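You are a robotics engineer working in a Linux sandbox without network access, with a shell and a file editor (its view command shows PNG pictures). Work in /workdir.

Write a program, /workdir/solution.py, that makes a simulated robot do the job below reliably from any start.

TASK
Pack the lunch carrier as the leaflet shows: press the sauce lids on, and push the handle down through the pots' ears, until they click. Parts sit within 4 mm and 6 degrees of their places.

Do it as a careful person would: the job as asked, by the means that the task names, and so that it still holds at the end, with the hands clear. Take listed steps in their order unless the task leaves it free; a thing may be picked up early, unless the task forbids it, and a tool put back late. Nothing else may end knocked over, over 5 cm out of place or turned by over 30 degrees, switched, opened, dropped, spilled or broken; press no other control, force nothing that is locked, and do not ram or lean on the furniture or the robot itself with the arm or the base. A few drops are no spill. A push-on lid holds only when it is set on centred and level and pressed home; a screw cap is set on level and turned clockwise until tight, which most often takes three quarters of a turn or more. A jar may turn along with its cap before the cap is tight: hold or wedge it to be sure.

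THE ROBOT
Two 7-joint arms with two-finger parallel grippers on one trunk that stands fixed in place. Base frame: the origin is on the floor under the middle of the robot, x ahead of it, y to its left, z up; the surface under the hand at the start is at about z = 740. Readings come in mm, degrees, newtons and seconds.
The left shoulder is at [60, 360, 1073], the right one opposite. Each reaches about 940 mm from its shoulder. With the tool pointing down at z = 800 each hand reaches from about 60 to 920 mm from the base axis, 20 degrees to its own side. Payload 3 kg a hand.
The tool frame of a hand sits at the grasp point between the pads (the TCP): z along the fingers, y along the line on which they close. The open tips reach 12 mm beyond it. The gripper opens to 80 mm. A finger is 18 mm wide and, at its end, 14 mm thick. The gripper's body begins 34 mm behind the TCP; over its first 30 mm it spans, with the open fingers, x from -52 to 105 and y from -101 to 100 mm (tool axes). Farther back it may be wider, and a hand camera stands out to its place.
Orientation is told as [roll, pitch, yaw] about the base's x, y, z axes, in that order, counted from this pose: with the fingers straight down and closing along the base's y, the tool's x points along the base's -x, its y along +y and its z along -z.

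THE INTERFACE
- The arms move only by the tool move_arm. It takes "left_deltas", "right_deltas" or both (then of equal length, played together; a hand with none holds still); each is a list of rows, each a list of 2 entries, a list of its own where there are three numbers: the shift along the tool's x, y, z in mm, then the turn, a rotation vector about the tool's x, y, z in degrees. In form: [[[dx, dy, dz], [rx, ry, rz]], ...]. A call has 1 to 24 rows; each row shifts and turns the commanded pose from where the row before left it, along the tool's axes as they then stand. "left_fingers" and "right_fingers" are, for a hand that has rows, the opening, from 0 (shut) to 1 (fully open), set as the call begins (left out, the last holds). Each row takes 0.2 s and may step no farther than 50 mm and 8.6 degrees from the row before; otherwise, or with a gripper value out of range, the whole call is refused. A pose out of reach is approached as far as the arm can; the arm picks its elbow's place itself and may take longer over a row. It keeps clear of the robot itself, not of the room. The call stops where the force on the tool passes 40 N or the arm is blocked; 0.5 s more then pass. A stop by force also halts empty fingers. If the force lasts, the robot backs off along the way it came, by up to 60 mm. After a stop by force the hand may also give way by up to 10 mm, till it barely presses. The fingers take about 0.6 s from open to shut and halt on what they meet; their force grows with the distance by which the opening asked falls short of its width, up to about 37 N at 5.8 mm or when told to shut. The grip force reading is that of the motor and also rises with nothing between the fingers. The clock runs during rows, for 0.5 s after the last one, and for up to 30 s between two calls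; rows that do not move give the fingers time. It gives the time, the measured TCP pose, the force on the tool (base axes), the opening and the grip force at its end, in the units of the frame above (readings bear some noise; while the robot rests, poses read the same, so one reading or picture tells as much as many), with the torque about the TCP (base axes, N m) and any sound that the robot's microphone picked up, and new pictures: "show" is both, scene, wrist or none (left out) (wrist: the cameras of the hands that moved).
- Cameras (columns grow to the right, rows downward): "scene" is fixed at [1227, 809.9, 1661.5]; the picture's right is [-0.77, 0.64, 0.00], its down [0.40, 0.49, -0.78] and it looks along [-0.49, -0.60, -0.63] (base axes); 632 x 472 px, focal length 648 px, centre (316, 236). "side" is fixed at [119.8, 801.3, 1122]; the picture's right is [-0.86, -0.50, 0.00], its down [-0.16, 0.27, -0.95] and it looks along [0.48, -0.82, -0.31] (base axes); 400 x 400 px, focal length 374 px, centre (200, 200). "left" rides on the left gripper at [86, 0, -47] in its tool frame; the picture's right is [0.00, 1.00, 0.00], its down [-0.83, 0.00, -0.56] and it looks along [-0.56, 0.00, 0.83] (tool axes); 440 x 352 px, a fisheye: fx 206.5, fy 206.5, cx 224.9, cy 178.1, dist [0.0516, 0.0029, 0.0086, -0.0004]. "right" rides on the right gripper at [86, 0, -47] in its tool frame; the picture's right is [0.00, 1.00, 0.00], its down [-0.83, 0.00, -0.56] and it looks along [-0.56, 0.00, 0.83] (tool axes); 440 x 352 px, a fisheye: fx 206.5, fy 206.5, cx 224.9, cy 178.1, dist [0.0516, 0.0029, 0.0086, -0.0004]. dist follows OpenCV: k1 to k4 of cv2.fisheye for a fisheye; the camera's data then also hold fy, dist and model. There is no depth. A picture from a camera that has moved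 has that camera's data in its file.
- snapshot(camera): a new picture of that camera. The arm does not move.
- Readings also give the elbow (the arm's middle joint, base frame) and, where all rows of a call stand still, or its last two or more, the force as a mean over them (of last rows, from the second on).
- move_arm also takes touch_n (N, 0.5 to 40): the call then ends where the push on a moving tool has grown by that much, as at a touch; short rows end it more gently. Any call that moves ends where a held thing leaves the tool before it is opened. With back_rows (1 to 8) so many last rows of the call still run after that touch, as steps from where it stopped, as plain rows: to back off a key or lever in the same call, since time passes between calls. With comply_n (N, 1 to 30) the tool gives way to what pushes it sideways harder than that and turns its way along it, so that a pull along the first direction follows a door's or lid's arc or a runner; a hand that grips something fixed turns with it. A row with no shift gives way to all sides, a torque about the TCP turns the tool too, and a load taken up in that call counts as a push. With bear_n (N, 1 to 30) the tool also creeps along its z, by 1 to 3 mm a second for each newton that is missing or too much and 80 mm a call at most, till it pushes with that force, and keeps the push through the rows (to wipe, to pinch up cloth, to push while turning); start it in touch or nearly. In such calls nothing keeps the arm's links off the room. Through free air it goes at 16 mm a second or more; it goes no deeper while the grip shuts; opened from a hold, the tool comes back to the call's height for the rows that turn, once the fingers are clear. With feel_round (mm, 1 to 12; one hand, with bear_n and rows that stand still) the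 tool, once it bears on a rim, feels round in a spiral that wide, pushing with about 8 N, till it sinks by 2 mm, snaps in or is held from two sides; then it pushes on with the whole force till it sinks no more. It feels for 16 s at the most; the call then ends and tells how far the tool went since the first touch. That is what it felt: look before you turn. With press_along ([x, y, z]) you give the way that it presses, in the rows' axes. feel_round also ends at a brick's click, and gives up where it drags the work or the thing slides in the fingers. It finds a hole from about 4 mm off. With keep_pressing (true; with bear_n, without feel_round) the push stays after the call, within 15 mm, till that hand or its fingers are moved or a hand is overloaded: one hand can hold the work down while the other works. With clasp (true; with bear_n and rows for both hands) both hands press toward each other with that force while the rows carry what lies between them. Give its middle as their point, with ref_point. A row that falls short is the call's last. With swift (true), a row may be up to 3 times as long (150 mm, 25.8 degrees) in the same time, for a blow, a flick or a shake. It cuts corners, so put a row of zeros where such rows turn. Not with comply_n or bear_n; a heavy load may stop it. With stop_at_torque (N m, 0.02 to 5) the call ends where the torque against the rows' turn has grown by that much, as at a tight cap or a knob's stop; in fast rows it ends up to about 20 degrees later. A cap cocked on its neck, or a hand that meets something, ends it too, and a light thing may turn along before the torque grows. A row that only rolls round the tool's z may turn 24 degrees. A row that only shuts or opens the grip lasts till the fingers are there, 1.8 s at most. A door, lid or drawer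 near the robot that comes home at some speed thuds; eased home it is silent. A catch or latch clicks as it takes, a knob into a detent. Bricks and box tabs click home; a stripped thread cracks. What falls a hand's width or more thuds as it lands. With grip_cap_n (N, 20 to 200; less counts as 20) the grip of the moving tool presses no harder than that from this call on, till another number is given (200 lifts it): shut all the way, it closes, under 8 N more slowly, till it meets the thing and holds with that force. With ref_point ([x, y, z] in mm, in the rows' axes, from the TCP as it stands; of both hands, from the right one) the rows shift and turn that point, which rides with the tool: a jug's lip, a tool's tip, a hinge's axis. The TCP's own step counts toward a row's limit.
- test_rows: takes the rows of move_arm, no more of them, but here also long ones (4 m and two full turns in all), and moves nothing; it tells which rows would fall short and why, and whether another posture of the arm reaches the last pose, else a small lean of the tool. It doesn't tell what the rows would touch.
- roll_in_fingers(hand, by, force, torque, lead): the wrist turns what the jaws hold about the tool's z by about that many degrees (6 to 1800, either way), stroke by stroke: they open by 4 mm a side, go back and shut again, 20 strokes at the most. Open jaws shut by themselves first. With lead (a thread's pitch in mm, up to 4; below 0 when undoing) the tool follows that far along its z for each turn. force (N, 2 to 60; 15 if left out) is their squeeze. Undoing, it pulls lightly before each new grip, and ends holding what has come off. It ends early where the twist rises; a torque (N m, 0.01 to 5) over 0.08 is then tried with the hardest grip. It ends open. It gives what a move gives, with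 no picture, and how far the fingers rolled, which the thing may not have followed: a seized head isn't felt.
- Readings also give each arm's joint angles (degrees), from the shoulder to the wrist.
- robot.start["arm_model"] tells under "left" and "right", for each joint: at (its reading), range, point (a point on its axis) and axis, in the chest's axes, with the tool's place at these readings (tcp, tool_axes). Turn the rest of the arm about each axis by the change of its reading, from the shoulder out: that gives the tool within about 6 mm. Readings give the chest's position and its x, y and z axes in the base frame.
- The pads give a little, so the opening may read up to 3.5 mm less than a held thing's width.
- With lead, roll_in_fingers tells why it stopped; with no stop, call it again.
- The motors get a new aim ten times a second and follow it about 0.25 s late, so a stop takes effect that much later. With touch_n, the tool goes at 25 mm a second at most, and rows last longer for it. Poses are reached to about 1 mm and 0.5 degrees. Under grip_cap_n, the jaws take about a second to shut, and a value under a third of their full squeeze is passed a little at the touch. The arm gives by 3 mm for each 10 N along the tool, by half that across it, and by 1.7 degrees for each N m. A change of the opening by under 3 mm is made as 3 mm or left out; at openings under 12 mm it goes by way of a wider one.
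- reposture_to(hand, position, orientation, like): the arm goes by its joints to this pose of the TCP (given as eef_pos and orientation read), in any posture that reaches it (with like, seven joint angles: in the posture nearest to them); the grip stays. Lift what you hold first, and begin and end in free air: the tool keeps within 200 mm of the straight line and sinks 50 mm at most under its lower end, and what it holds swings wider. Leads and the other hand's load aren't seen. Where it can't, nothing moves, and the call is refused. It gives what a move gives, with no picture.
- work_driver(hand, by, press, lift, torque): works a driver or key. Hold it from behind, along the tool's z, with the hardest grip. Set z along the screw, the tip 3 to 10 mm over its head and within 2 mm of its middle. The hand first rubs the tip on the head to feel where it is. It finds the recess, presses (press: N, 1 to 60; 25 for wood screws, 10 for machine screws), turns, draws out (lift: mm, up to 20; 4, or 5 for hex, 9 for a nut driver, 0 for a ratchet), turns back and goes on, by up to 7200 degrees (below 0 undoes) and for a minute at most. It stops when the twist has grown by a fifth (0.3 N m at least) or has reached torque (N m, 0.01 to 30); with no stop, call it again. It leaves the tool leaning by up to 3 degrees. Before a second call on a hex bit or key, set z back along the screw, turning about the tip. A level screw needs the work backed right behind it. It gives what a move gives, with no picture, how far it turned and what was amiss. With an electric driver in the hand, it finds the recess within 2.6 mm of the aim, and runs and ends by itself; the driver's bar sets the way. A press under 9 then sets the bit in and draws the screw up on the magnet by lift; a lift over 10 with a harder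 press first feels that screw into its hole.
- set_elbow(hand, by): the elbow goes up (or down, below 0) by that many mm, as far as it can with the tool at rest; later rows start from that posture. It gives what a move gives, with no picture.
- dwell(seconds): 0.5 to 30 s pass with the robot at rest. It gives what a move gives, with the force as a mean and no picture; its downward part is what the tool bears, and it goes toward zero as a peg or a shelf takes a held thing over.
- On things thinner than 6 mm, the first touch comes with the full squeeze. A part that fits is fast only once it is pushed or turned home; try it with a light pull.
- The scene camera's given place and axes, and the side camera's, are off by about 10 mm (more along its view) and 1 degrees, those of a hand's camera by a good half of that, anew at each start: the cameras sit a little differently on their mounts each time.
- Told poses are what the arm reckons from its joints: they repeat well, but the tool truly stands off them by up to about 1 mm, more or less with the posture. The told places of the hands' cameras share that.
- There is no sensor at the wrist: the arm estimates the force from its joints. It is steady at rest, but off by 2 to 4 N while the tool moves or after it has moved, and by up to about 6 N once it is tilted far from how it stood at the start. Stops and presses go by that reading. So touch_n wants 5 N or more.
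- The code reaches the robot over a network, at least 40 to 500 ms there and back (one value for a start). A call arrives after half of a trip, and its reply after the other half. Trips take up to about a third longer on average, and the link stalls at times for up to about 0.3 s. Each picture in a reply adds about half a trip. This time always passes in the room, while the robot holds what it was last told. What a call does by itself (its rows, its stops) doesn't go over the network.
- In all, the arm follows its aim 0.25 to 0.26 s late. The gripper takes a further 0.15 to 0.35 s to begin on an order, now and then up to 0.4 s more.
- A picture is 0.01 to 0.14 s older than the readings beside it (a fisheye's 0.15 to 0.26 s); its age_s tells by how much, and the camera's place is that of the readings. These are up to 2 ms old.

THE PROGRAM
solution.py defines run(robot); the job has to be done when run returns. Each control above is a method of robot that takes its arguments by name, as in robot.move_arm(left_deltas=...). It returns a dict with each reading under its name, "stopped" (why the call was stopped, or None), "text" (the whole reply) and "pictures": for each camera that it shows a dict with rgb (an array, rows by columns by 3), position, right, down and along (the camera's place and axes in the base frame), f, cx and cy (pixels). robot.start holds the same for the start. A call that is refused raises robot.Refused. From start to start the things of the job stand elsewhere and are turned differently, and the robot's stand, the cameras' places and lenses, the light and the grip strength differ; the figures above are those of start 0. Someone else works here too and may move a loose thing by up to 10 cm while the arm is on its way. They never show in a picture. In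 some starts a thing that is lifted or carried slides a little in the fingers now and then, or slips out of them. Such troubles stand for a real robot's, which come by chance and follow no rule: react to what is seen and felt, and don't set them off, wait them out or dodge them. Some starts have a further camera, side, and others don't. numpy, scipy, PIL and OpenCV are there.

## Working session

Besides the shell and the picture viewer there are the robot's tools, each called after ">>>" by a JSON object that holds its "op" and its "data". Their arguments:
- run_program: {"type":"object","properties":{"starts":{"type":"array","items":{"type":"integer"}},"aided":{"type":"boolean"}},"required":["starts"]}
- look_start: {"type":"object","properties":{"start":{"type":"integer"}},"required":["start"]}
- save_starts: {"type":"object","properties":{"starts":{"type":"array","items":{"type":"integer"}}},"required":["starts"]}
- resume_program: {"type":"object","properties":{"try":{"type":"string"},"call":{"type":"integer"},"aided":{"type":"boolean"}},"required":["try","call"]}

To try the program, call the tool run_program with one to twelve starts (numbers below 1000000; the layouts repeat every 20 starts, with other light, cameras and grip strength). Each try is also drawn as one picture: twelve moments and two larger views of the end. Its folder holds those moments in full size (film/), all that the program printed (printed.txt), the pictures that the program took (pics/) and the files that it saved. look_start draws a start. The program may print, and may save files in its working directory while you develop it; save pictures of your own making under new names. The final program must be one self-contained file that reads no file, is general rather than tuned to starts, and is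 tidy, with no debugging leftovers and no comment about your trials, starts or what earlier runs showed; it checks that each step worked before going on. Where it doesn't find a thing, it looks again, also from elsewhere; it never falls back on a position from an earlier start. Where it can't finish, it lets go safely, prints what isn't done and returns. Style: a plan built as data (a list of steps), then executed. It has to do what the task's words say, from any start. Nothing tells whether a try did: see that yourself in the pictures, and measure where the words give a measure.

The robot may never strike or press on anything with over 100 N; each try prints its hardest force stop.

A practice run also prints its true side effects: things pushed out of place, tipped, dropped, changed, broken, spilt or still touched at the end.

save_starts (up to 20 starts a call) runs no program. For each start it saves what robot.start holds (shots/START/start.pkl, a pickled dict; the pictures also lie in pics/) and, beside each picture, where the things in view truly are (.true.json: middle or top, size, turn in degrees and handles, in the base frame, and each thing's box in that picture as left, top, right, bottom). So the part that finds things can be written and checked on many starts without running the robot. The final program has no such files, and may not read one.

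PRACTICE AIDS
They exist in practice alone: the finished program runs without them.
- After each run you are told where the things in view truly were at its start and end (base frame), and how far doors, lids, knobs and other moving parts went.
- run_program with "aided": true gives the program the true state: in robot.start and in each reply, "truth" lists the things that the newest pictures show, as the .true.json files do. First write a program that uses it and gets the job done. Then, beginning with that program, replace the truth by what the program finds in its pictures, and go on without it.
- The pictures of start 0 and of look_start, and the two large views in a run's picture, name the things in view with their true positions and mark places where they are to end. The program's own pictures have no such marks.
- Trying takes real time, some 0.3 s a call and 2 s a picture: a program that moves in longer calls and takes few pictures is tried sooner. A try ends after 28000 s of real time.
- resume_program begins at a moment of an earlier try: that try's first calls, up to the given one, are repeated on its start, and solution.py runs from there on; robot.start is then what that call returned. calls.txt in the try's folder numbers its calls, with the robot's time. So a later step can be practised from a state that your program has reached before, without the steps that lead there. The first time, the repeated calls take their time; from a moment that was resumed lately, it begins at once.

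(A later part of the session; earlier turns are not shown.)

```bash
cd /workdir; ls runs; cut -c1-200 runs/004*/printed.txt
```

```text
002_start14
003_start0
004_start0
004_start14
004_start3
004_start8
 left t 1.7 aim [ 480.  480. 1050.] at [479.7, 481.1, 1050.6] [-0.2, -0.1, -0.1] F [0.4, -0.5, 0.8] T [0.16, 0.02, -0.06] gap 79.9 0.1 J [-5.9, -18.1, -9.8, 141.0, -3.4, 56.8, -13.5] None {}
 right t 4.5 aim [ 615.    66.7 1000. ] at [614.4, 66.8, 999.9] [0.0, 0.0, 0.1] F [0.9, 0.2, 0.1] T [-0.16, -0.03, -0.17] gap 79.9 0.0 J [27.8, 30.9, 12.3, 86.0, -7.1, 63.8, 41.5] None {}
 right t 7.3 aim [615.   36.7 930. ] at [615.2, 37.0, 929.6] [0.0, 0.2, -50.3] F [0.5, -0.7, 1.5] T [0.04, 0.01, 0.11] gap 79.9 0.0 J [32.6, 31.8, 3.4, 94.6, -2.0, 53.6, 87.1] None {}
 right t 11.5 aim [615.   36.7 930. ] at [615.4, 36.9, 930.0] [-0.4, 0.1, 60.1] F [2.0, 0.1, 1.2] T [0.03, 0.13, -0.06] gap 79.9 0.0 J [17.6, 33.7, 21.4, 94.3, -14.8, 54.7, -15.8] None {}
 right t 14.7 aim [585.   36.7 930. ] at [584.9, 36.7, 930.2] [-0.2, -0.1, 129.9] F [2.1, -0.4, 1.5] T [0.0, 0.03, 0.05] gap 79.9 0.0 J [7.2, 32.4, 34.2, 100.8, -21.9, 53.4, -79.4] None {}
 right t 18.1 aim [585.    6.7 930. ] at [585.4, 6.5, 930.3] [0.2, -24.8, 60.2] F [1.0, 0.3, 0.3] T [-0.18, 0.01, -0.04] gap 79.9 0.1 J [3.3, 22.6, 31.1, 123.1, 3.0, 15.7, -32.7] None {}
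 right t 21.1 aim [585.    6.7 930. ] at [585.2, 6.5, 930.1] [25.1, -0.2, -0.1] F [0.0, 1.2, 1.1] T [-0.21, -0.05, 0.05] gap 79.9 0.1 J [7.7, 23.2, 25.7, 116.5, 22.8, 31.1, 12.0] None {}
 right t 23.5 aim [555.   66.7 930. ] at [554.7, 67.0, 929.2] [-0.1, -24.9, 0.2] F [0.7, -0.3, 1.7] T [-0.02, 0.0, -0.08] gap 79.9 0.1 J [49.3, 22.1, -7.8, 116.2, -31.8, 26.6, 69.1] None {}
 right t 25.7 aim [645.  -33.3 900. ] at [644.8, -33.6, 900.9] [0.2, 0.2, 0.1] F [1.6, 0.6, 0.9] T [-0.12, 0.18, 0.09] gap 79.9 0.1 J [25.2, 32.1, 4.5, 98.9, -2.8, 49.2, 30.7] None {}
 right t 28.6 aim [ 615.  -263.3 1000. ] at [613.5, -263.3, 1000.3] [-0.2, -0.3, -0.2] F [1.6, -0.4, -0.8] T [0.07, 0.16, 0.06] gap 79.9 0.1 J [10.8, 6.7, -0.9, 121.1, -0.2, 51.9, 10.2] None {}
 right t 31.0 aim [ 480. -480. 1050.] at [480.1, -480.1, 1049.8] [0.2, -0.1, 0.2] F [0.9, 0.0, 0.4] T [-0.05, 0.04, 0.08] gap 79.9 0.0 J [-1.7, -18.2, -13.8, 141.0, -4.8, 56.7, -12.3] None {}
 left t 34.4 aim [ 615.    66.7 1000. ] at [615.4, 66.6, 1000.9] [0.0, 0.0, 0.0] F [0.0, 1.1, 1.1] T [-0.08, 0.05, 0.07] gap 79.9 0.1 J [15.8, 18.0, 13.2, 105.7, -4.8, 56.9, 31.0] None {}
 left t 37.2 aim [615.   96.7 930. ] at [615.2, 96.2, 930.1] [0.0, 0.2, 49.9] F [0.2, 0.7, 0.7] T [-0.1, 0.02, 0.1] gap 79.9 0.1 J [20.3, 21.0, 5.4, 112.2, -2.4, 47.0, 76.9] None {}
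 left t 41.5 aim [615.   96.7 930. ] at [615.3, 96.4, 930.4] [0.3, 0.2, -59.8] F [0.2, 1.2, 1.2] T [-0.12, 0.01, 0.03] gap 79.9 0.0 J [5.7, 22.2, 21.0, 111.9, -11.0, 47.7, -27.1] None {}
 left t 44.7 aim [585.   96.7 930. ] at [584.5, 97.2, 930.2] [0.0, -0.1, -129.9] F [-0.2, -0.2, 2.2] T [0.1, 0.0, 0.02] gap 79.9 0.1 J [-4.9, 19.7, 32.7, 118.3, -14.6, 45.9, -93.4] None {}
 left t 48.1 aim [585.  126.7 930. ] at [585.3, 126.9, 929.3] [-0.1, -25.1, -60.3] F [0.7, 1.0, 1.0] T [-0.01, -0.02, -0.12] gap 79.9 0.0 J [-13.0, 13.6, 36.8, 134.1, 26.4, 16.8, -62.9] None {}
 left t 51.3 aim [585.  126.7 930. ] at [585.2, 126.5, 930.5] [-25.1, -0.3, 0.2] F [0.3, -0.2, -0.1] T [0.09, 0.12, -0.05] gap 79.9 0.0 J [-5.5, 14.6, 26.3, 126.9, 30.8, 34.9, -5.0] None {}
 left t 53.7 aim [555.   66.7 930. ] at [554.6, 66.8, 930.3] [0.1, -24.9, -0.2] F [0.2, -0.4, 1.5] T [0.07, 0.04, -0.01] gap 79.9 0.1 J [30.5, 11.0, -1.1, 133.4, -41.4, 18.0, 67.0] None {}
 left t 55.9 aim [645.  166.7 900. ] at [644.6, 166.1, 899.6] [-0.2, 0.1, 0.0] F [-0.2, 1.1, 0.0] T [-0.17, 0.02, 0.01] gap 79.9 0.1 J [10.1, 24.2, 8.7, 112.5, -4.8, 43.7, 21.4] None {}
 left t 58.7 aim [ 615.   396.7 1000. ] at [615.2, 396.9, 1000.6] [0.3, 0.0, -0.1] F [-0.1, -0.2, -0.1] T [0.0, -0.04, -0.04] gap 79.9 0.1 J [-5.2, 6.0, 1.6, 122.0, -0.6, 52.1, -3.4] None {}
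[0, 0, 0] 60.0 [615.3, 396.8, 1000.6] [0.3, 0.0, -0.1] [-0.1, -0.4, -0.1]
[0, 0, 0] 61.3 [615.3, 396.8, 1000.6] [0.3, 0.0, -0.1] [-0.2, -0.2, -0.1]
[0.5, 0, 0] 62.5 [615.3, 396.8, 1000.6] [0.3, 0.0, -0.1] [0.0, -0.4, -0.2]
[0.5, 0, 0] 63.7 [614.6, 395.9, 1000.8] [0.3, 0.0, -0.1] [-1.0, 0.4, -1.0]
[0.5, 0, 0] 64.9 [613.8, 396.6, 1000.7] [0.3, 0.0, -0.1] [-0.3, 0.2, -0.5]
[-1, 0, 0] 66.2 [614.5, 395.7, 1000.6] [0.3, 0.1, -0.1] [-0.3, 0.5, -0.8]
[0, 1, 0] 67.5 [614.9, 397.5, 1001.0] [0.3, 0.0, -0.1] [-0.5, 0.0, 0.4]
[0, 1, 0] 68.7 [614.6, 399.0, 1001.0] [0.3, 0.0, -0.1] [0.2, 0.7, 0.7]
[0, -2, 0] 69.9 [615.0, 396.8, 1000.8] [0.3, 0.0, -0.1] [0.2, 1.1, 1.2]
[0, 0, 1] 71.1 [614.7, 396.9, 999.8] [0.3, 0.1, -0.1] [0.1, 1.2, 0.6]
[0, 0, -1] 72.3 [614.9, 396.9, 1000.9] [0.3, 0.0, -0.1] [0.1, 1.1, 0.9]
[30, 0, 0] 73.6 [585.0, 396.5, 1001.3] [0.3, 0.0, -0.1] [0.4, 1.7, 0.5]
[0, 0, 0] 74.8 [585.2, 396.4, 1001.0] [0.3, 0.0, -0.1] [0.6, 1.9, -0.3]
[-30, 0, 0] 76.1 [614.9, 396.4, 1000.7] [0.3, 0.1, -0.1] [-0.7, 1.3, 1.9]
[0, 0, 0] 77.3 [614.8, 396.5, 1001.0] [0.3, 0.0, -0.1] [-0.5, 1.3, 1.8]
[{'name': 'blue carrier pot', 'centre': [640.0, -50.0, 773.0], 'size': [158.0, 132.0, 50.0], 'yaw': -90.0, 'tilt': 0, 'foot_top_z': [748.0, 798.0]}]
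 left t 1.4 aim [ 480.  480. 1050.] at [479.2, 480.4, 1050.2] [-0.1, -0.1, 0.0] F [1.3, -1.3, 0.9] T [0.17, -0.03, 0.02] gap 80.0 0.1 J [-6.8, -18.1, -8.9, 141.1, -3.1, 56.7, -13.6] None {}
 right t 3.9 aim [ 596.7   68.  1000. ] at [596.6, 68.7, 999.9] [0.0, 0.0, -0.1] F [0.9, 0.3, 0.5] T [-0.02, 0.16, -0.07] gap 80.0 0.1 J [29.4, 28.3, 11.3, 90.0, -6.0, 62.3, 42.2] None {}
 right t 6.4 aim [596.7  38.  930. ] at [596.5, 37.6, 930.6] [-0.1, 0.2, -50.0] F [-1.9, 0.0, 1.1] T [0.12, -0.21, -0.09] gap 80.0 0.1 J [34.2, 29.3, 2.7, 98.6, -1.4, 52.2, 87.4] None {}
 right t 10.4 aim [596.7  38.  930. ] at [596.8, 37.7, 930.1] [-0.4, 0.2, 60.1] F [0.7, 0.2, 0.7] T [0.03, 0.0, -0.01] gap 80.0 0.0 J [18.9, 31.0, 20.4, 98.3, -13.5, 53.1, -15.3] None {}
 right t 13.3 aim [566.7  38.  930. ] at [566.8, 38.0, 930.4] [-0.1, -0.2, 130.1] F [-0.6, 1.6, -0.8] T [-0.01, -0.01, 0.08] gap 80.0 0.0 J [8.3, 29.7, 33.3, 104.4, -20.1, 51.7, -79.4] None {}
 right t 16.5 aim [566.7   8.  930. ] at [567.1, 8.0, 929.2] [0.2, -24.9, 60.0] F [0.3, 0.4, 2.1] T [-0.06, 0.07, -0.03] gap 80.0 0.1 J [4.9, 20.4, 30.6, 126.4, 5.8, 13.8, -33.5] None {}
 right t 19.2 aim [566.7   8.  930. ] at [566.1, 8.4, 930.4] [24.9, -0.2, -0.1] F [1.5, -0.2, 1.0] T [0.11, 0.03, 0.07] gap 80.0 0.1 J [9.3, 20.8, 25.1, 119.7, 24.9, 29.9, 11.6] None {}
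 right t 21.4 aim [536.7  68.  930. ] at [537.3, 67.9, 929.8] [0.2, -25.2, -0.1] F [-0.5, -0.3, 0.8] T [0.12, -0.13, -0.2] gap 80.0 0.0 J [50.9, 20.4, -8.3, 118.8, -33.5, 26.1, 72.0] None {}
 right t 23.3 aim [626.7 -32.  900. ] at [626.1, -31.9, 899.9] [0.1, 0.1, 0.2] F [-1.3, -0.1, -0.3] T [0.17, -0.11, 0.03] gap 80.0 0.0 J [26.4, 29.8, 4.0, 103.0, -2.5, 47.3, 31.4] None {}
 right t 25.9 aim [ 596.7 -262.  1000. ] at [596.4, -262.1, 1000.1] [0.0, 0.1, -0.2] F [0.6, -0.1, -0.9] T [0.07, 0.17, -0.04] gap 80.0 0.1 J [12.3, 4.3, -1.9, 124.3, 0.3, 51.6, 10.4] None {}
 right t 28.1 aim [ 480. -480. 1050.] at [479.1, -480.0, 1050.6] [-0.1, 0.0, 0.0] F [1.9, 0.8, -0.1] T [-0.04, 0.21, -0.05] gap 80.0 0.1 J [-0.4, -18.5, -14.9, 141.1, -5.7, 57.0, -11.5] None {}
 left t 31.3 aim [ 596.7   68.  1000. ] at [597.0, 68.1, 1001.0] [0.0, 0.0, 0.1] F [-0.4, 1.2, 0.2] T [-0.21, -0.06, -0.09] gap 80.0 0.1 J [14.6, 15.2, 14.9, 109.8, -4.6, 55.6, 31.7] None {}
 left t 33.9 aim [596.7  98.  930. ] at [596.7, 98.2, 930.0] [0.1, 0.2, 49.7] F [1.6, 0.9, 0.7] T [-0.04, 0.04, 0.05] gap 80.0 0.0 J [18.7, 18.5, 7.5, 116.1, -3.1, 45.7, 77.8] None {}
 left t 37.9 aim [596.7  98.  930. ] at [596.9, 98.0, 929.9] [0.1, 0.2, -59.6] F [0.9, -0.8, -0.3] T [0.12, 0.17, -0.05] gap 80.0 0.1 J [4.9, 19.7, 22.1, 115.9, -10.4, 46.2, -26.5] None {}
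 left t 40.8 aim [566.7  98.  930. ] at [566.4, 98.0, 930.1] [0.2, 0.2, -129.9] F [2.3, 1.0, -0.1] T [-0.03, 0.25, -0.01] gap 80.0 0.0 J [-5.0, 17.0, 33.1, 122.1, -13.4, 44.2, -93.3] None {}
 left t 44.0 aim [566.7 128.  930. ] at [566.7, 128.3, 930.2] [-0.2, -25.1, -60.2] F [2.3, 2.2, -1.4] T [-0.22, 0.19, -0.18] gap 80.0 0.2 J [-13.0, 10.7, 37.7, 137.2, 31.2, 16.5, -65.8] None {}
 left t 46.8 aim [566.7 128.  930. ] at [566.9, 128.3, 930.0] [-25.0, 0.0, -0.1] F [1.4, 1.3, -1.6] T [-0.16, 0.09, -0.01] gap 80.0 0.1 J [-6.5, 12.2, 27.7, 130.1, 32.5, 34.6, -6.1] None {}
 left t 48.9 aim [536.7  68.  930. ] at [536.7, 67.4, 929.9] [-0.2, -24.9, 0.2] F [3.4, 0.4, 0.1] T [-0.15, 0.48, 0.01] gap 80.0 0.1 J [27.2, 9.0, 2.8, 136.0, -44.3, 18.0, 70.5] None {}
 left t 50.9 aim [626.7 168.  900. ] at [626.3, 168.6, 901.0] [-0.1, 0.0, -0.1] F [2.0, 0.0, 0.3] T [-0.1, 0.33, -0.03] gap 80.0 0.0 J [8.1, 21.6, 10.9, 116.6, -5.9, 42.3, 22.5] None {}
 left t 53.4 aim [ 596.7  398.  1000. ] at [596.8, 397.2, 1000.7] [-0.1, 0.0, -0.1] F [1.8, -0.4, -1.2] T [0.04, 0.03, -0.01] gap 80.0 0.0 J [-7.2, 3.0, 3.2, 125.8, -0.2, 51.2, -4.0] None {}
[0, 0, 0] 54.6 [596.9, 397.1, 1000.6] [0.0, 0.0, -0.1] [1.7, -0.4, -1.2]
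[0, 0, 0] 55.6 [596.9, 397.1, 1000.6] [0.0, 0.0, -0.1] [1.9, -0.5, -1.2]
[0.5, 0, 0] 56.7 [596.3, 397.2, 1000.5] [0.0, 0.0, -0.1] [2.7, 1.1, -0.2]
[0.5, 0, 0] 57.8 [596.4, 397.2, 1000.5] [0.0, 0.0, -0.1] [2.7, 1.2, -0.2]
[0.5, 0, 0] 58.9 [595.5, 397.7, 1000.4] [0.0, 0.0, -0.1] [1.8, 0.2, 0.2]
[-1, 0, 0] 59.9 [596.3, 397.0, 1000.5] [0.0, 0.0, -0.1] [2.0, -0.1, -0.6]
[0, 1, 0] 61.0 [596.7, 398.4, 1000.6] [0.0, 0.0, -0.1] [-1.0, -1.8, -0.6]
[0, 1, 0] 62.1 [596.3, 399.5, 1000.4] [0.0, 0.0, -0.1] [-0.7, -1.8, 0.7]
[0, -2, 0] 63.1 [596.2, 397.1, 1000.6] [0.0, 0.0, -0.1] [1.4, -0.1, -0.4]
[0, 0, 1] 64.4 [596.3, 397.0, 999.4] [0.0, 0.0, -0.1] [1.0, -0.5, 1.3]
[0, 0, -1] 65.4 [596.3, 397.2, 1000.8] [0.0, 0.0, -0.1] [1.4, 0.5, 0.2]
[30, 0, 0] 66.5 [565.9, 397.6, 1000.0] [0.0, -0.1, -0.1] [1.5, -1.4, -0.7]
[0, 0, 0] 67.6 [566.0, 397.4, 999.9] [0.0, 0.0, -0.1] [1.3, -0.7, -0.7]
[-30, 0, 0] 68.7 [596.3, 397.1, 999.6] [0.0, 0.0, -0.2] [0.4, -0.4, 1.6]
[0, 0, 0] 69.7 [596.3, 397.2, 999.9] [0.0, 0.0, -0.1] [0.2, -0.7, 0.7]
[{'name': 'blue carrier pot', 'centre': [585.0, -46.0, 773.0], 'size': [158.0, 132.0, 50.0], 'yaw': -178.0, 'tilt': 0, 'foot_top_z': [748.0, 798.0]}]
 left t 2.2 aim [ 480.  480. 1050.] at [479.3, 479.1, 1050.3] [-0.1, -0.1, -0.1] F [0.4, -1.6, -1.1] T [0.25, -0.16, 0.04] gap 80.0 0.0 J [-6.6, -18.1, -8.9, 141.2, -3.1, 56.7, -13.5] None {}
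 right t 4.0 aim [ 597.7  -23.  1000. ] at [597.6, -23.1, 1000.1] [0.0, -0.1, -0.1] F [0.6, 0.3, 0.3] T [-0.14, 0.09, 0.14] gap 80.0 0.1 J [22.7, 18.9, 10.4, 104.3, -4.0, 57.1, 34.8] None {}
 right t 6.4 aim [597.7 -53.  930. ] at [597.3, -53.1, 929.8] [0.0, 0.2, -50.0] F [-1.2, -1.4, 0.8] T [0.21, 0.02, 0.16] gap 80.0 0.0 J [27.1, 21.6, 2.8, 111.1, -1.2, 47.4, 80.5] None {}
 right t 10.2 aim [597.7 -53.  930. ] at [597.6, -52.6, 929.7] [-0.3, 0.1, 60.0] F [1.2, -0.9, -0.9] T [0.22, 0.14, 0.17] gap 80.0 0.0 J [12.2, 22.8, 18.8, 110.9, -10.2, 47.8, -23.5] None {}
 right t 13.0 aim [567.7 -53.  930. ] at [568.1, -53.4, 930.0] [0.0, 0.0, 129.9] F [1.2, -1.3, -0.7] T [0.21, 0.13, 0.2] gap 80.0 0.0 J [1.7, 20.4, 30.7, 116.8, -14.2, 46.3, -89.2] None {}
 right t 16.1 aim [567.7 -83.  930. ] at [567.5, -83.1, 930.1] [0.3, -25.1, 60.3] F [1.3, -0.4, 1.9] T [0.09, 0.04, 0.19] gap 80.0 0.0 J [-5.6, 13.5, 34.5, 134.2, 24.9, 15.0, -56.8] None {}
 right t 18.9 aim [567.7 -83.  930. ] at [567.5, -83.0, 929.7] [24.9, 0.1, -0.1] F [0.0, -2.3, -1.1] T [0.46, -0.03, 0.2] gap 80.0 0.1 J [1.2, 14.6, 24.6, 127.1, 31.6, 33.0, -1.0] None {}
 right t 20.9 aim [537.7 -23.  930. ] at [537.9, -22.7, 930.6] [-0.2, -25.3, 0.0] F [1.4, -1.0, 0.6] T [0.21, 0.25, 0.2] gap 80.0 0.0 J [39.4, 12.4, -4.6, 130.8, -41.1, 20.6, 71.9] None {}
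 right t 22.7 aim [ 627.7 -123.   900. ] at [627.3, -123.3, 899.0] [0.2, 0.0, 0.2] F [0.4, -0.2, 0.1] T [0.13, -0.07, 0.06] gap 80.0 0.1 J [16.9, 23.9, 6.0, 112.9, -3.3, 43.3, 24.6] None {}
 right t 25.1 aim [ 597.7 -353.  1000. ] at [597.6, -352.5, 1001.1] [-0.1, 0.1, -0.3] F [2.3, -1.3, -1.7] T [0.07, 0.24, 0.11] gap 80.0 0.0 J [2.2, 3.0, -1.3, 125.8, 0.0, 51.4, 1.1] None {}
 right t 26.8 aim [ 480. -480. 1050.] at [479.1, -480.0, 1049.0] [0.1, -0.2, -0.1] F [1.1, 0.6, 0.1] T [0.01, 0.0, -0.07] gap 80.0 0.0 J [-5.8, -18.1, -9.9, 141.3, -3.5, 56.4, -13.2] None {}
 left t 30.4 aim [ 597.7  -23.  1000. ] at [598.4, -23.4, 999.6] [0.0, 0.0, 0.0] F [0.3, 0.3, -1.3] T [-0.01, 0.04, -0.03] gap 80.0 0.1 J [20.6, 24.1, 17.1, 97.3, -8.0, 59.7, 40.4] None {}
 left t 32.8 aim [597.7   7.  930. ] at [597.6, 7.2, 929.9] [0.1, 0.2, 49.8] F [1.9, 0.0, -1.8] T [0.13, 0.14, 0.15] gap 80.0 0.0 J [25.6, 25.5, 8.4, 105.2, -4.5, 49.7, 85.9] None {}
 left t 36.6 aim [597.7   7.  930. ] at [597.9, 6.9, 930.2] [0.3, 0.0, -59.9] F [1.4, 0.1, -0.2] T [0.07, 0.13, 0.08] gap 80.0 0.1 J [10.6, 27.6, 25.1, 104.9, -15.0, 50.7, -17.0] None {}
 left t 39.4 aim [567.7   7.  930. ] at [567.3, 6.9, 930.2] [0.0, 0.1, -130.0] F [1.9, -1.4, -2.5] T [0.23, 0.08, 0.14] gap 80.0 0.1 J [-1.4, 27.0, 39.2, 110.6, -22.2, 50.1, -80.7] None {}
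 left t 42.4 aim [567.7  37.  930. ] at [567.6, 37.8, 929.8] [-0.3, -25.2, -59.7] F [1.5, -2.2, -1.6] T [0.16, 0.04, -0.07] gap 80.0 0.0 J [-7.6, 18.3, 39.2, 131.2, 7.9, 12.9, -39.2] None {}
 left t 45.1 aim [567.7  37.  930. ] at [567.6, 35.5, 930.0] [-24.9, 0.2, 0.0] F [2.5, 1.3, -1.8] T [-0.22, 0.37, -0.18] gap 80.0 0.0 J [-1.1, 18.7, 31.6, 123.7, 24.5, 30.6, 8.0] None {}
 left t 47.1 aim [537.7 -23.  930. ] at [537.4, -22.5, 930.3] [0.1, -25.3, -0.3] F [0.7, 0.9, -2.6] T [0.03, 0.14, 0.0] gap 80.0 0.0 J [40.6, 16.1, -1.7, 124.9, -39.9, 24.0, 73.6] None {}
 left t 48.9 aim [627.7  77.  900. ] at [627.3, 77.1, 899.9] [-0.2, 0.1, -0.1] F [1.8, -1.0, -1.7] T [0.22, 0.05, -0.08] gap 80.0 0.0 J [17.9, 27.0, 9.2, 108.1, -5.6, 45.5, 29.9] None {}
 left t 51.3 aim [ 597.7  307.  1000. ] at [596.8, 306.8, 1000.1] [0.2, -0.1, 0.2] F [0.3, 0.8, -2.5] T [-0.19, 0.05, 0.17] gap 80.0 0.1 J [2.7, 3.3, 3.0, 125.5, -0.5, 51.1, 6.3] None {}
[0, 0, 0] 52.4 [596.9, 306.8, 1000.2] [0.2, -0.1, 0.2] [0.5, 0.8, -2.6]
[0, 0, 0] 53.3 [596.9, 306.8, 1000.2] [0.2, -0.1, 0.2] [0.5, 0.8, -2.6]
[0.5, 0, 0] 54.3 [596.9, 306.8, 1000.2] [0.2, -0.1, 0.2] [0.5, 0.8, -2.6]
[0.5, 0, 0] 55.3 [596.1, 306.8, 1000.1] [0.2, -0.1, 0.2] [0.2, 0.5, -2.1]
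[0.5, 0, 0] 56.3 [596.1, 306.8, 1000.1] [0.2, -0.1, 0.2] [0.3, 0.5, -2.2]
[-1, 0, 0] 57.3 [596.1, 306.8, 1000.1] [0.2, -0.1, 0.2] [0.3, 0.5, -2.1]
[0, 1, 0] 58.2 [596.7, 307.8, 1000.1] [0.2, -0.1, 0.2] [0.2, 0.5, -1.9]
[0, 1, 0] 59.2 [596.5, 309.0, 1000.0] [0.2, -0.1, 0.2] [0.7, 0.2, -2.4]
[0, -2, 0] 60.2 [596.9, 307.0, 1000.0] [0.2, -0.1, 0.2] [0.4, 0.9, -2.6]
[0, 0, 1] 61.2 [596.9, 307.1, 999.0] [0.2, -0.1, 0.2] [0.2, 0.3, -2.1]
[0, 0, -1] 62.2 [596.8, 307.2, 1000.2] [0.2, -0.1, 0.2] [0.1, 0.9, -2.6]
[30, 0, 0] 63.1 [567.0, 306.4, 1000.6] [0.2, -0.2, 0.2] [1.4, 1.0, -2.0]
[0, 0, 0] 64.1 [567.1, 306.5, 1000.5] [0.2, -0.1, 0.2] [1.2, 1.0, -2.0]
[-30, 0, 0] 65.1 [596.5, 307.0, 1000.2] [0.2, 0.0, 0.2] [3.4, 0.4, -2.0]
[0, 0, 0] 66.1 [596.7, 306.9, 1000.1] [0.2, -0.1, 0.2] [3.5, 0.4, -2.1]
[{'name': 'blue carrier pot', 'centre': [640.0, -100.0, 773.0], 'size': [158.0, 132.0, 50.0], 'yaw': -90.0, 'tilt': 0, 'foot_top_z': [748.0, 798.0]}]
 left t 2.7 aim [ 480.  480. 1050.] at [478.9, 479.9, 1049.7] [-0.2, -0.1, 0.0] F [0.9, -1.1, 0.1] T [0.14, 0.2, 0.05] gap 80.0 0.1 J [0.3, -18.6, -15.7, 141.2, -5.7, 56.8, -11.6] None {}
 right t 5.2 aim [ 616.3 -152.7 1000. ] at [616.4, -152.0, 1000.0] [0.0, 0.1, 0.0] F [-0.2, -0.1, -1.0] T [0.08, -0.06, 0.0] gap 80.0 0.0 J [8.2, 12.3, 12.9, 113.7, -3.4, 54.4, 22.8] None {}
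 right t 7.9 aim [ 616.3 -182.7  930. ] at [616.4, -183.2, 929.6] [0.0, -0.1, -49.9] F [0.3, 0.7, 0.1] T [0.07, 0.11, 0.04] gap 80.0 0.1 J [11.8, 16.4, 6.0, 119.3, -2.6, 44.4, 69.3] None {}
 right t 12.0 aim [ 616.3 -182.7  930. ] at [616.7, -182.9, 929.7] [0.0, -0.1, 59.9] F [0.0, 1.1, -0.1] T [-0.01, 0.05, -0.03] gap 80.0 0.1 J [-1.5, 17.3, 19.7, 119.1, -8.1, 44.7, -36.8] None {}
 right t 15.2 aim [ 586.3 -182.7  930. ] at [585.8, -182.8, 930.0] [-0.2, 0.1, 129.9] F [0.3, 0.8, 1.1] T [0.02, -0.07, -0.14] gap 80.0 0.2 J [-10.6, 13.8, 29.5, 125.5, -10.1, 42.7, -104.3] None {}
 right t 18.5 aim [ 586.3 -212.7  930. ] at [586.6, -213.0, 929.6] [0.4, -24.8, 60.1] F [0.3, -0.4, -1.7] T [0.16, -0.06, -0.19] gap 80.0 0.1 J [-17.5, 9.0, 32.3, 136.8, 36.7, 22.5, -79.0] None {}
 right t 21.4 aim [ 586.3 -212.7  930. ] at [586.7, -212.7, 930.2] [24.8, -0.2, -0.2] F [0.0, -0.9, -0.9] T [0.16, -0.17, -0.21] gap 80.0 0.2 J [-12.0, 11.3, 23.3, 129.7, 32.3, 39.4, -14.3] None {}
 right t 23.8 aim [ 556.3 -152.7  930. ] at [555.6, -152.2, 929.8] [0.2, -25.1, 0.0] F [0.6, -0.3, 0.1] T [0.31, 0.1, -0.09] gap 80.0 0.1 J [15.4, 6.1, 4.0, 141.4, -44.4, 11.9, 61.3] None {}
 right t 25.9 aim [ 646.3 -252.7  900. ] at [646.4, -252.7, 900.2] [0.2, -0.1, -0.1] F [-0.4, 0.0, 0.5] T [0.2, 0.01, -0.1] gap 80.0 0.1 J [2.7, 21.2, 7.8, 117.2, -4.0, 41.7, 13.2] None {}
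 right t 28.6 aim [ 616.3 -482.7 1000. ] at [616.9, -482.4, 1000.7] [0.0, 0.3, 0.0] F [-0.2, -0.4, -0.9] T [0.08, 0.04, -0.26] gap 80.0 0.1 J [-12.4, 8.3, 0.0, 118.8, -0.1, 53.2, -12.3] None {}
 right t 31.1 aim [ 480. -480. 1050.] at [480.6, -480.0, 1049.5] [-0.2, 0.0, 0.0] F [-1.1, 0.4, 0.2] T [0.0, -0.05, -0.15] gap 80.0 0.1 J [-13.8, -17.5, -2.0, 141.0, -0.9, 56.5, -15.2] None {}
 left t 35.6 aim [ 616.3 -152.7 1000. ] at [617.0, -152.6, 1000.0] [0.0, -0.1, 0.0] F [-0.5, -0.3, 0.0] T [0.0, 0.09, 0.02] gap 80.0 0.0 J [35.2, 44.2, 12.0, 63.8, -8.8, 72.7, 46.5] None {}
 left t 38.4 aim [ 616.3 -122.7  930. ] at [616.9, -122.8, 930.6] [0.0, 0.1, 49.9] F [0.4, -1.7, 0.4] T [0.36, -0.06, 0.08] gap 80.0 0.1 J [38.5, 42.2, 3.3, 76.8, -2.5, 61.0, 92.0] None {}
 left t 42.5 aim [ 616.3 -122.7  930. ] at [616.7, -122.7, 930.5] [0.1, 0.0, -60.0] F [1.0, -0.2, 2.3] T [-0.16, 0.29, -0.14] gap 80.0 0.0 J [25.7, 44.2, 21.2, 76.5, -16.6, 62.3, -10.8] None {}
 left t 45.6 aim [ 586.3 -122.7  930. ] at [585.5, -122.5, 930.1] [-0.1, 0.1, -129.9] F [0.5, -0.8, 0.7] T [0.07, 0.33, -0.08] gap 80.0 0.0 J [17.2, 42.6, 33.4, 84.0, -25.3, 61.0, -74.0] None {}
 left t 49.0 aim [586.3 -92.7 930. ] at [587.5, -92.8, 929.3] [0.0, -25.0, -59.9] F [0.4, -0.5, 0.1] T [0.11, 0.12, -0.2] gap 80.0 0.1 J [15.0, 29.7, 25.9, 111.6, -7.4, 18.3, -18.1] None {}
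 left t 51.9 aim [586.3 -92.7 930. ] at [586.1, -93.2, 930.0] [-25.0, 0.1, -0.1] F [1.3, -1.3, -0.4] T [0.01, 0.23, -0.22] gap 80.0 0.0 J [17.2, 30.7, 23.3, 105.4, 16.1, 32.1, 23.2] None {}
 left t 54.3 aim [ 556.3 -152.7  930. ] at [556.1, -152.3, 930.3] [0.0, -24.9, 0.1] F [2.2, -0.7, 0.2] T [-0.12, 0.55, -0.05] gap 80.0 0.1 J [55.4, 31.4, -8.3, 100.9, -26.1, 34.0, 69.1] None {}
 left t 56.4 aim [646.3 -52.7 900. ] at [646.9, -52.4, 899.6] [-0.3, 0.1, -0.2] F [-0.1, -1.0, -0.8] T [0.02, 0.36, 0.13] gap 80.0 0.0 J [32.0, 40.4, 3.9, 84.8, -2.7, 54.8, 36.3] None {}
 left t 59.1 aim [ 616.3  177.3 1000. ] at [615.5, 176.6, 1001.3] [0.1, -0.2, 0.2] F [-0.2, -1.3, 1.4] T [0.12, 0.06, 0.11] gap 80.0 0.0 J [18.3, 10.4, 0.0, 115.8, -0.2, 53.6, 18.6] None {}
[0, 0, 0] 60.4 [615.5, 176.4, 1001.2] [0.1, -0.1, 0.2] [-0.2, -1.2, 1.4]
[0, 0, 0] 61.6 [615.5, 176.5, 1001.2] [0.1, -0.2, 0.2] [-0.1, -1.2, 1.4]
[0.5, 0, 0] 62.8 [615.5, 176.5, 1001.2] [0.1, -0.2, 0.2] [-0.2, -1.2, 1.4]
[0.5, 0, 0] 64.0 [614.7, 176.6, 1001.5] [0.1, -0.2, 0.2] [0.4, -0.9, 0.9]
[0.5, 0, 0] 65.2 [614.7, 176.6, 1001.4] [0.1, -0.1, 0.2] [0.4, -0.8, 0.9]
[-1, 0, 0] 66.4 [614.7, 176.6, 1001.4] [0.1, -0.2, 0.2] [0.4, -0.8, 0.9]
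[0, 1, 0] 67.6 [615.1, 177.8, 1001.3] [0.1, -0.2, 0.2] [0.8, -1.1, 0.2]
[0, 1, 0] 68.7 [615.4, 178.6, 1001.1] [0.1, -0.1, 0.2] [1.1, -1.2, 0.1]
[0, -2, 0] 70.0 [614.6, 176.7, 1001.4] [0.1, -0.2, 0.2] [0.5, -1.0, -0.7]
[0, 0, 1] 71.2 [615.7, 176.2, 1000.3] [0.1, -0.1, 0.2] [-0.4, -1.2, -0.3]
[0, 0, -1] 72.4 [615.7, 176.2, 1001.5] [0.1, -0.2, 0.2] [-0.6, -0.5, -0.5]
[30, 0, 0] 73.5 [584.6, 176.7, 1001.1] [0.1, -0.2, 0.2] [0.1, -1.2, -0.3]
[0, 0, 0] 74.7 [584.8, 176.6, 1001.2] [0.1, -0.1, 0.2] [0.1, -1.3, -0.3]
[-30, 0, 0] 76.0 [615.0, 176.7, 1001.2] [0.1, -0.1, 0.2] [-0.5, -1.4, 0.2]
[0, 0, 0] 77.2 [614.8, 176.7, 1001.4] [0.1, -0.2, 0.2] [-0.7, -1.5, 0.3]
[{'name': 'blue carrier pot', 'centre': [642.0, -269.0, 773.0], 'size': [158.0, 132.0, 50.0], 'yaw': -90.0, 'tilt': 0, 'foot_top_z': [748.0, 798.0]}]
```

```bash
cd /workdir; python3 -c "
import cv2, numpy as np
for h in ('left','right'):
    ims=[cv2.imread(f'shots/{s}/pics/000_{h}.png') for s in range(20)]
    print(set(i.shape for i in ims))
    ims=[cv2.resize(i,(396,317)) for i in ims]
    cv2.imwrite(f'v/all_{h}.png', np.vstack([np.hstack(ims[i:i+5]) for i in range(0,20,5)]))
import json
for s in range(0,20,3):
    for h in ('left','right'):
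        d=json.load(open(f'shots/{s}/pics/000_{h}.json')); print(d['f'],d['fy'],d['cx'],d['cy'],d['dist'])
"
```

```text
{(352, 440, 3)}
{(352, 440, 3)}
206.5 206.5 224.9 178.1 [0.0516, 0.0029, 0.0086, -0.0004]
206.5 206.5 224.9 178.1 [0.0516, 0.0029, 0.0086, -0.0004]
206.5 206.5 224.9 178.1 [0.0516, 0.0029, 0.0086, -0.0004]
206.5 206.5 224.9 178.1 [0.0516, 0.0029, 0.0086, -0.0004]
206.5 206.5 224.9 178.1 [0.0516, 0.0029, 0.0086, -0.0004]
206.5 206.5 224.9 178.1 [0.0516, 0.0029, 0.0086, -0.0004]
206.5 206.5 224.9 178.1 [0.0516, 0.0029, 0.0086, -0.0004]
206.5 206.5 224.9 178.1 [0.0516, 0.0029, 0.0086, -0.0004]
206.5 206.5 224.9 178.1 [0.0516, 0.0029, 0.0086, -0.0004]
206.5 206.5 224.9 178.1 [0.0516, 0.0029, 0.0086, -0.0004]
206.5 206.5 224.9 178.1 [0.0516, 0.0029, 0.0086, -0.0004]
206.5 206.5 224.9 178.1 [0.0516, 0.0029, 0.0086, -0.0004]
206.5 206.5 224.9 178.1 [0.0516, 0.0029, 0.0086, -0.0004]
206.5 206.5 224.9 178.1 [0.0516, 0.0029, 0.0086, -0.0004]
```

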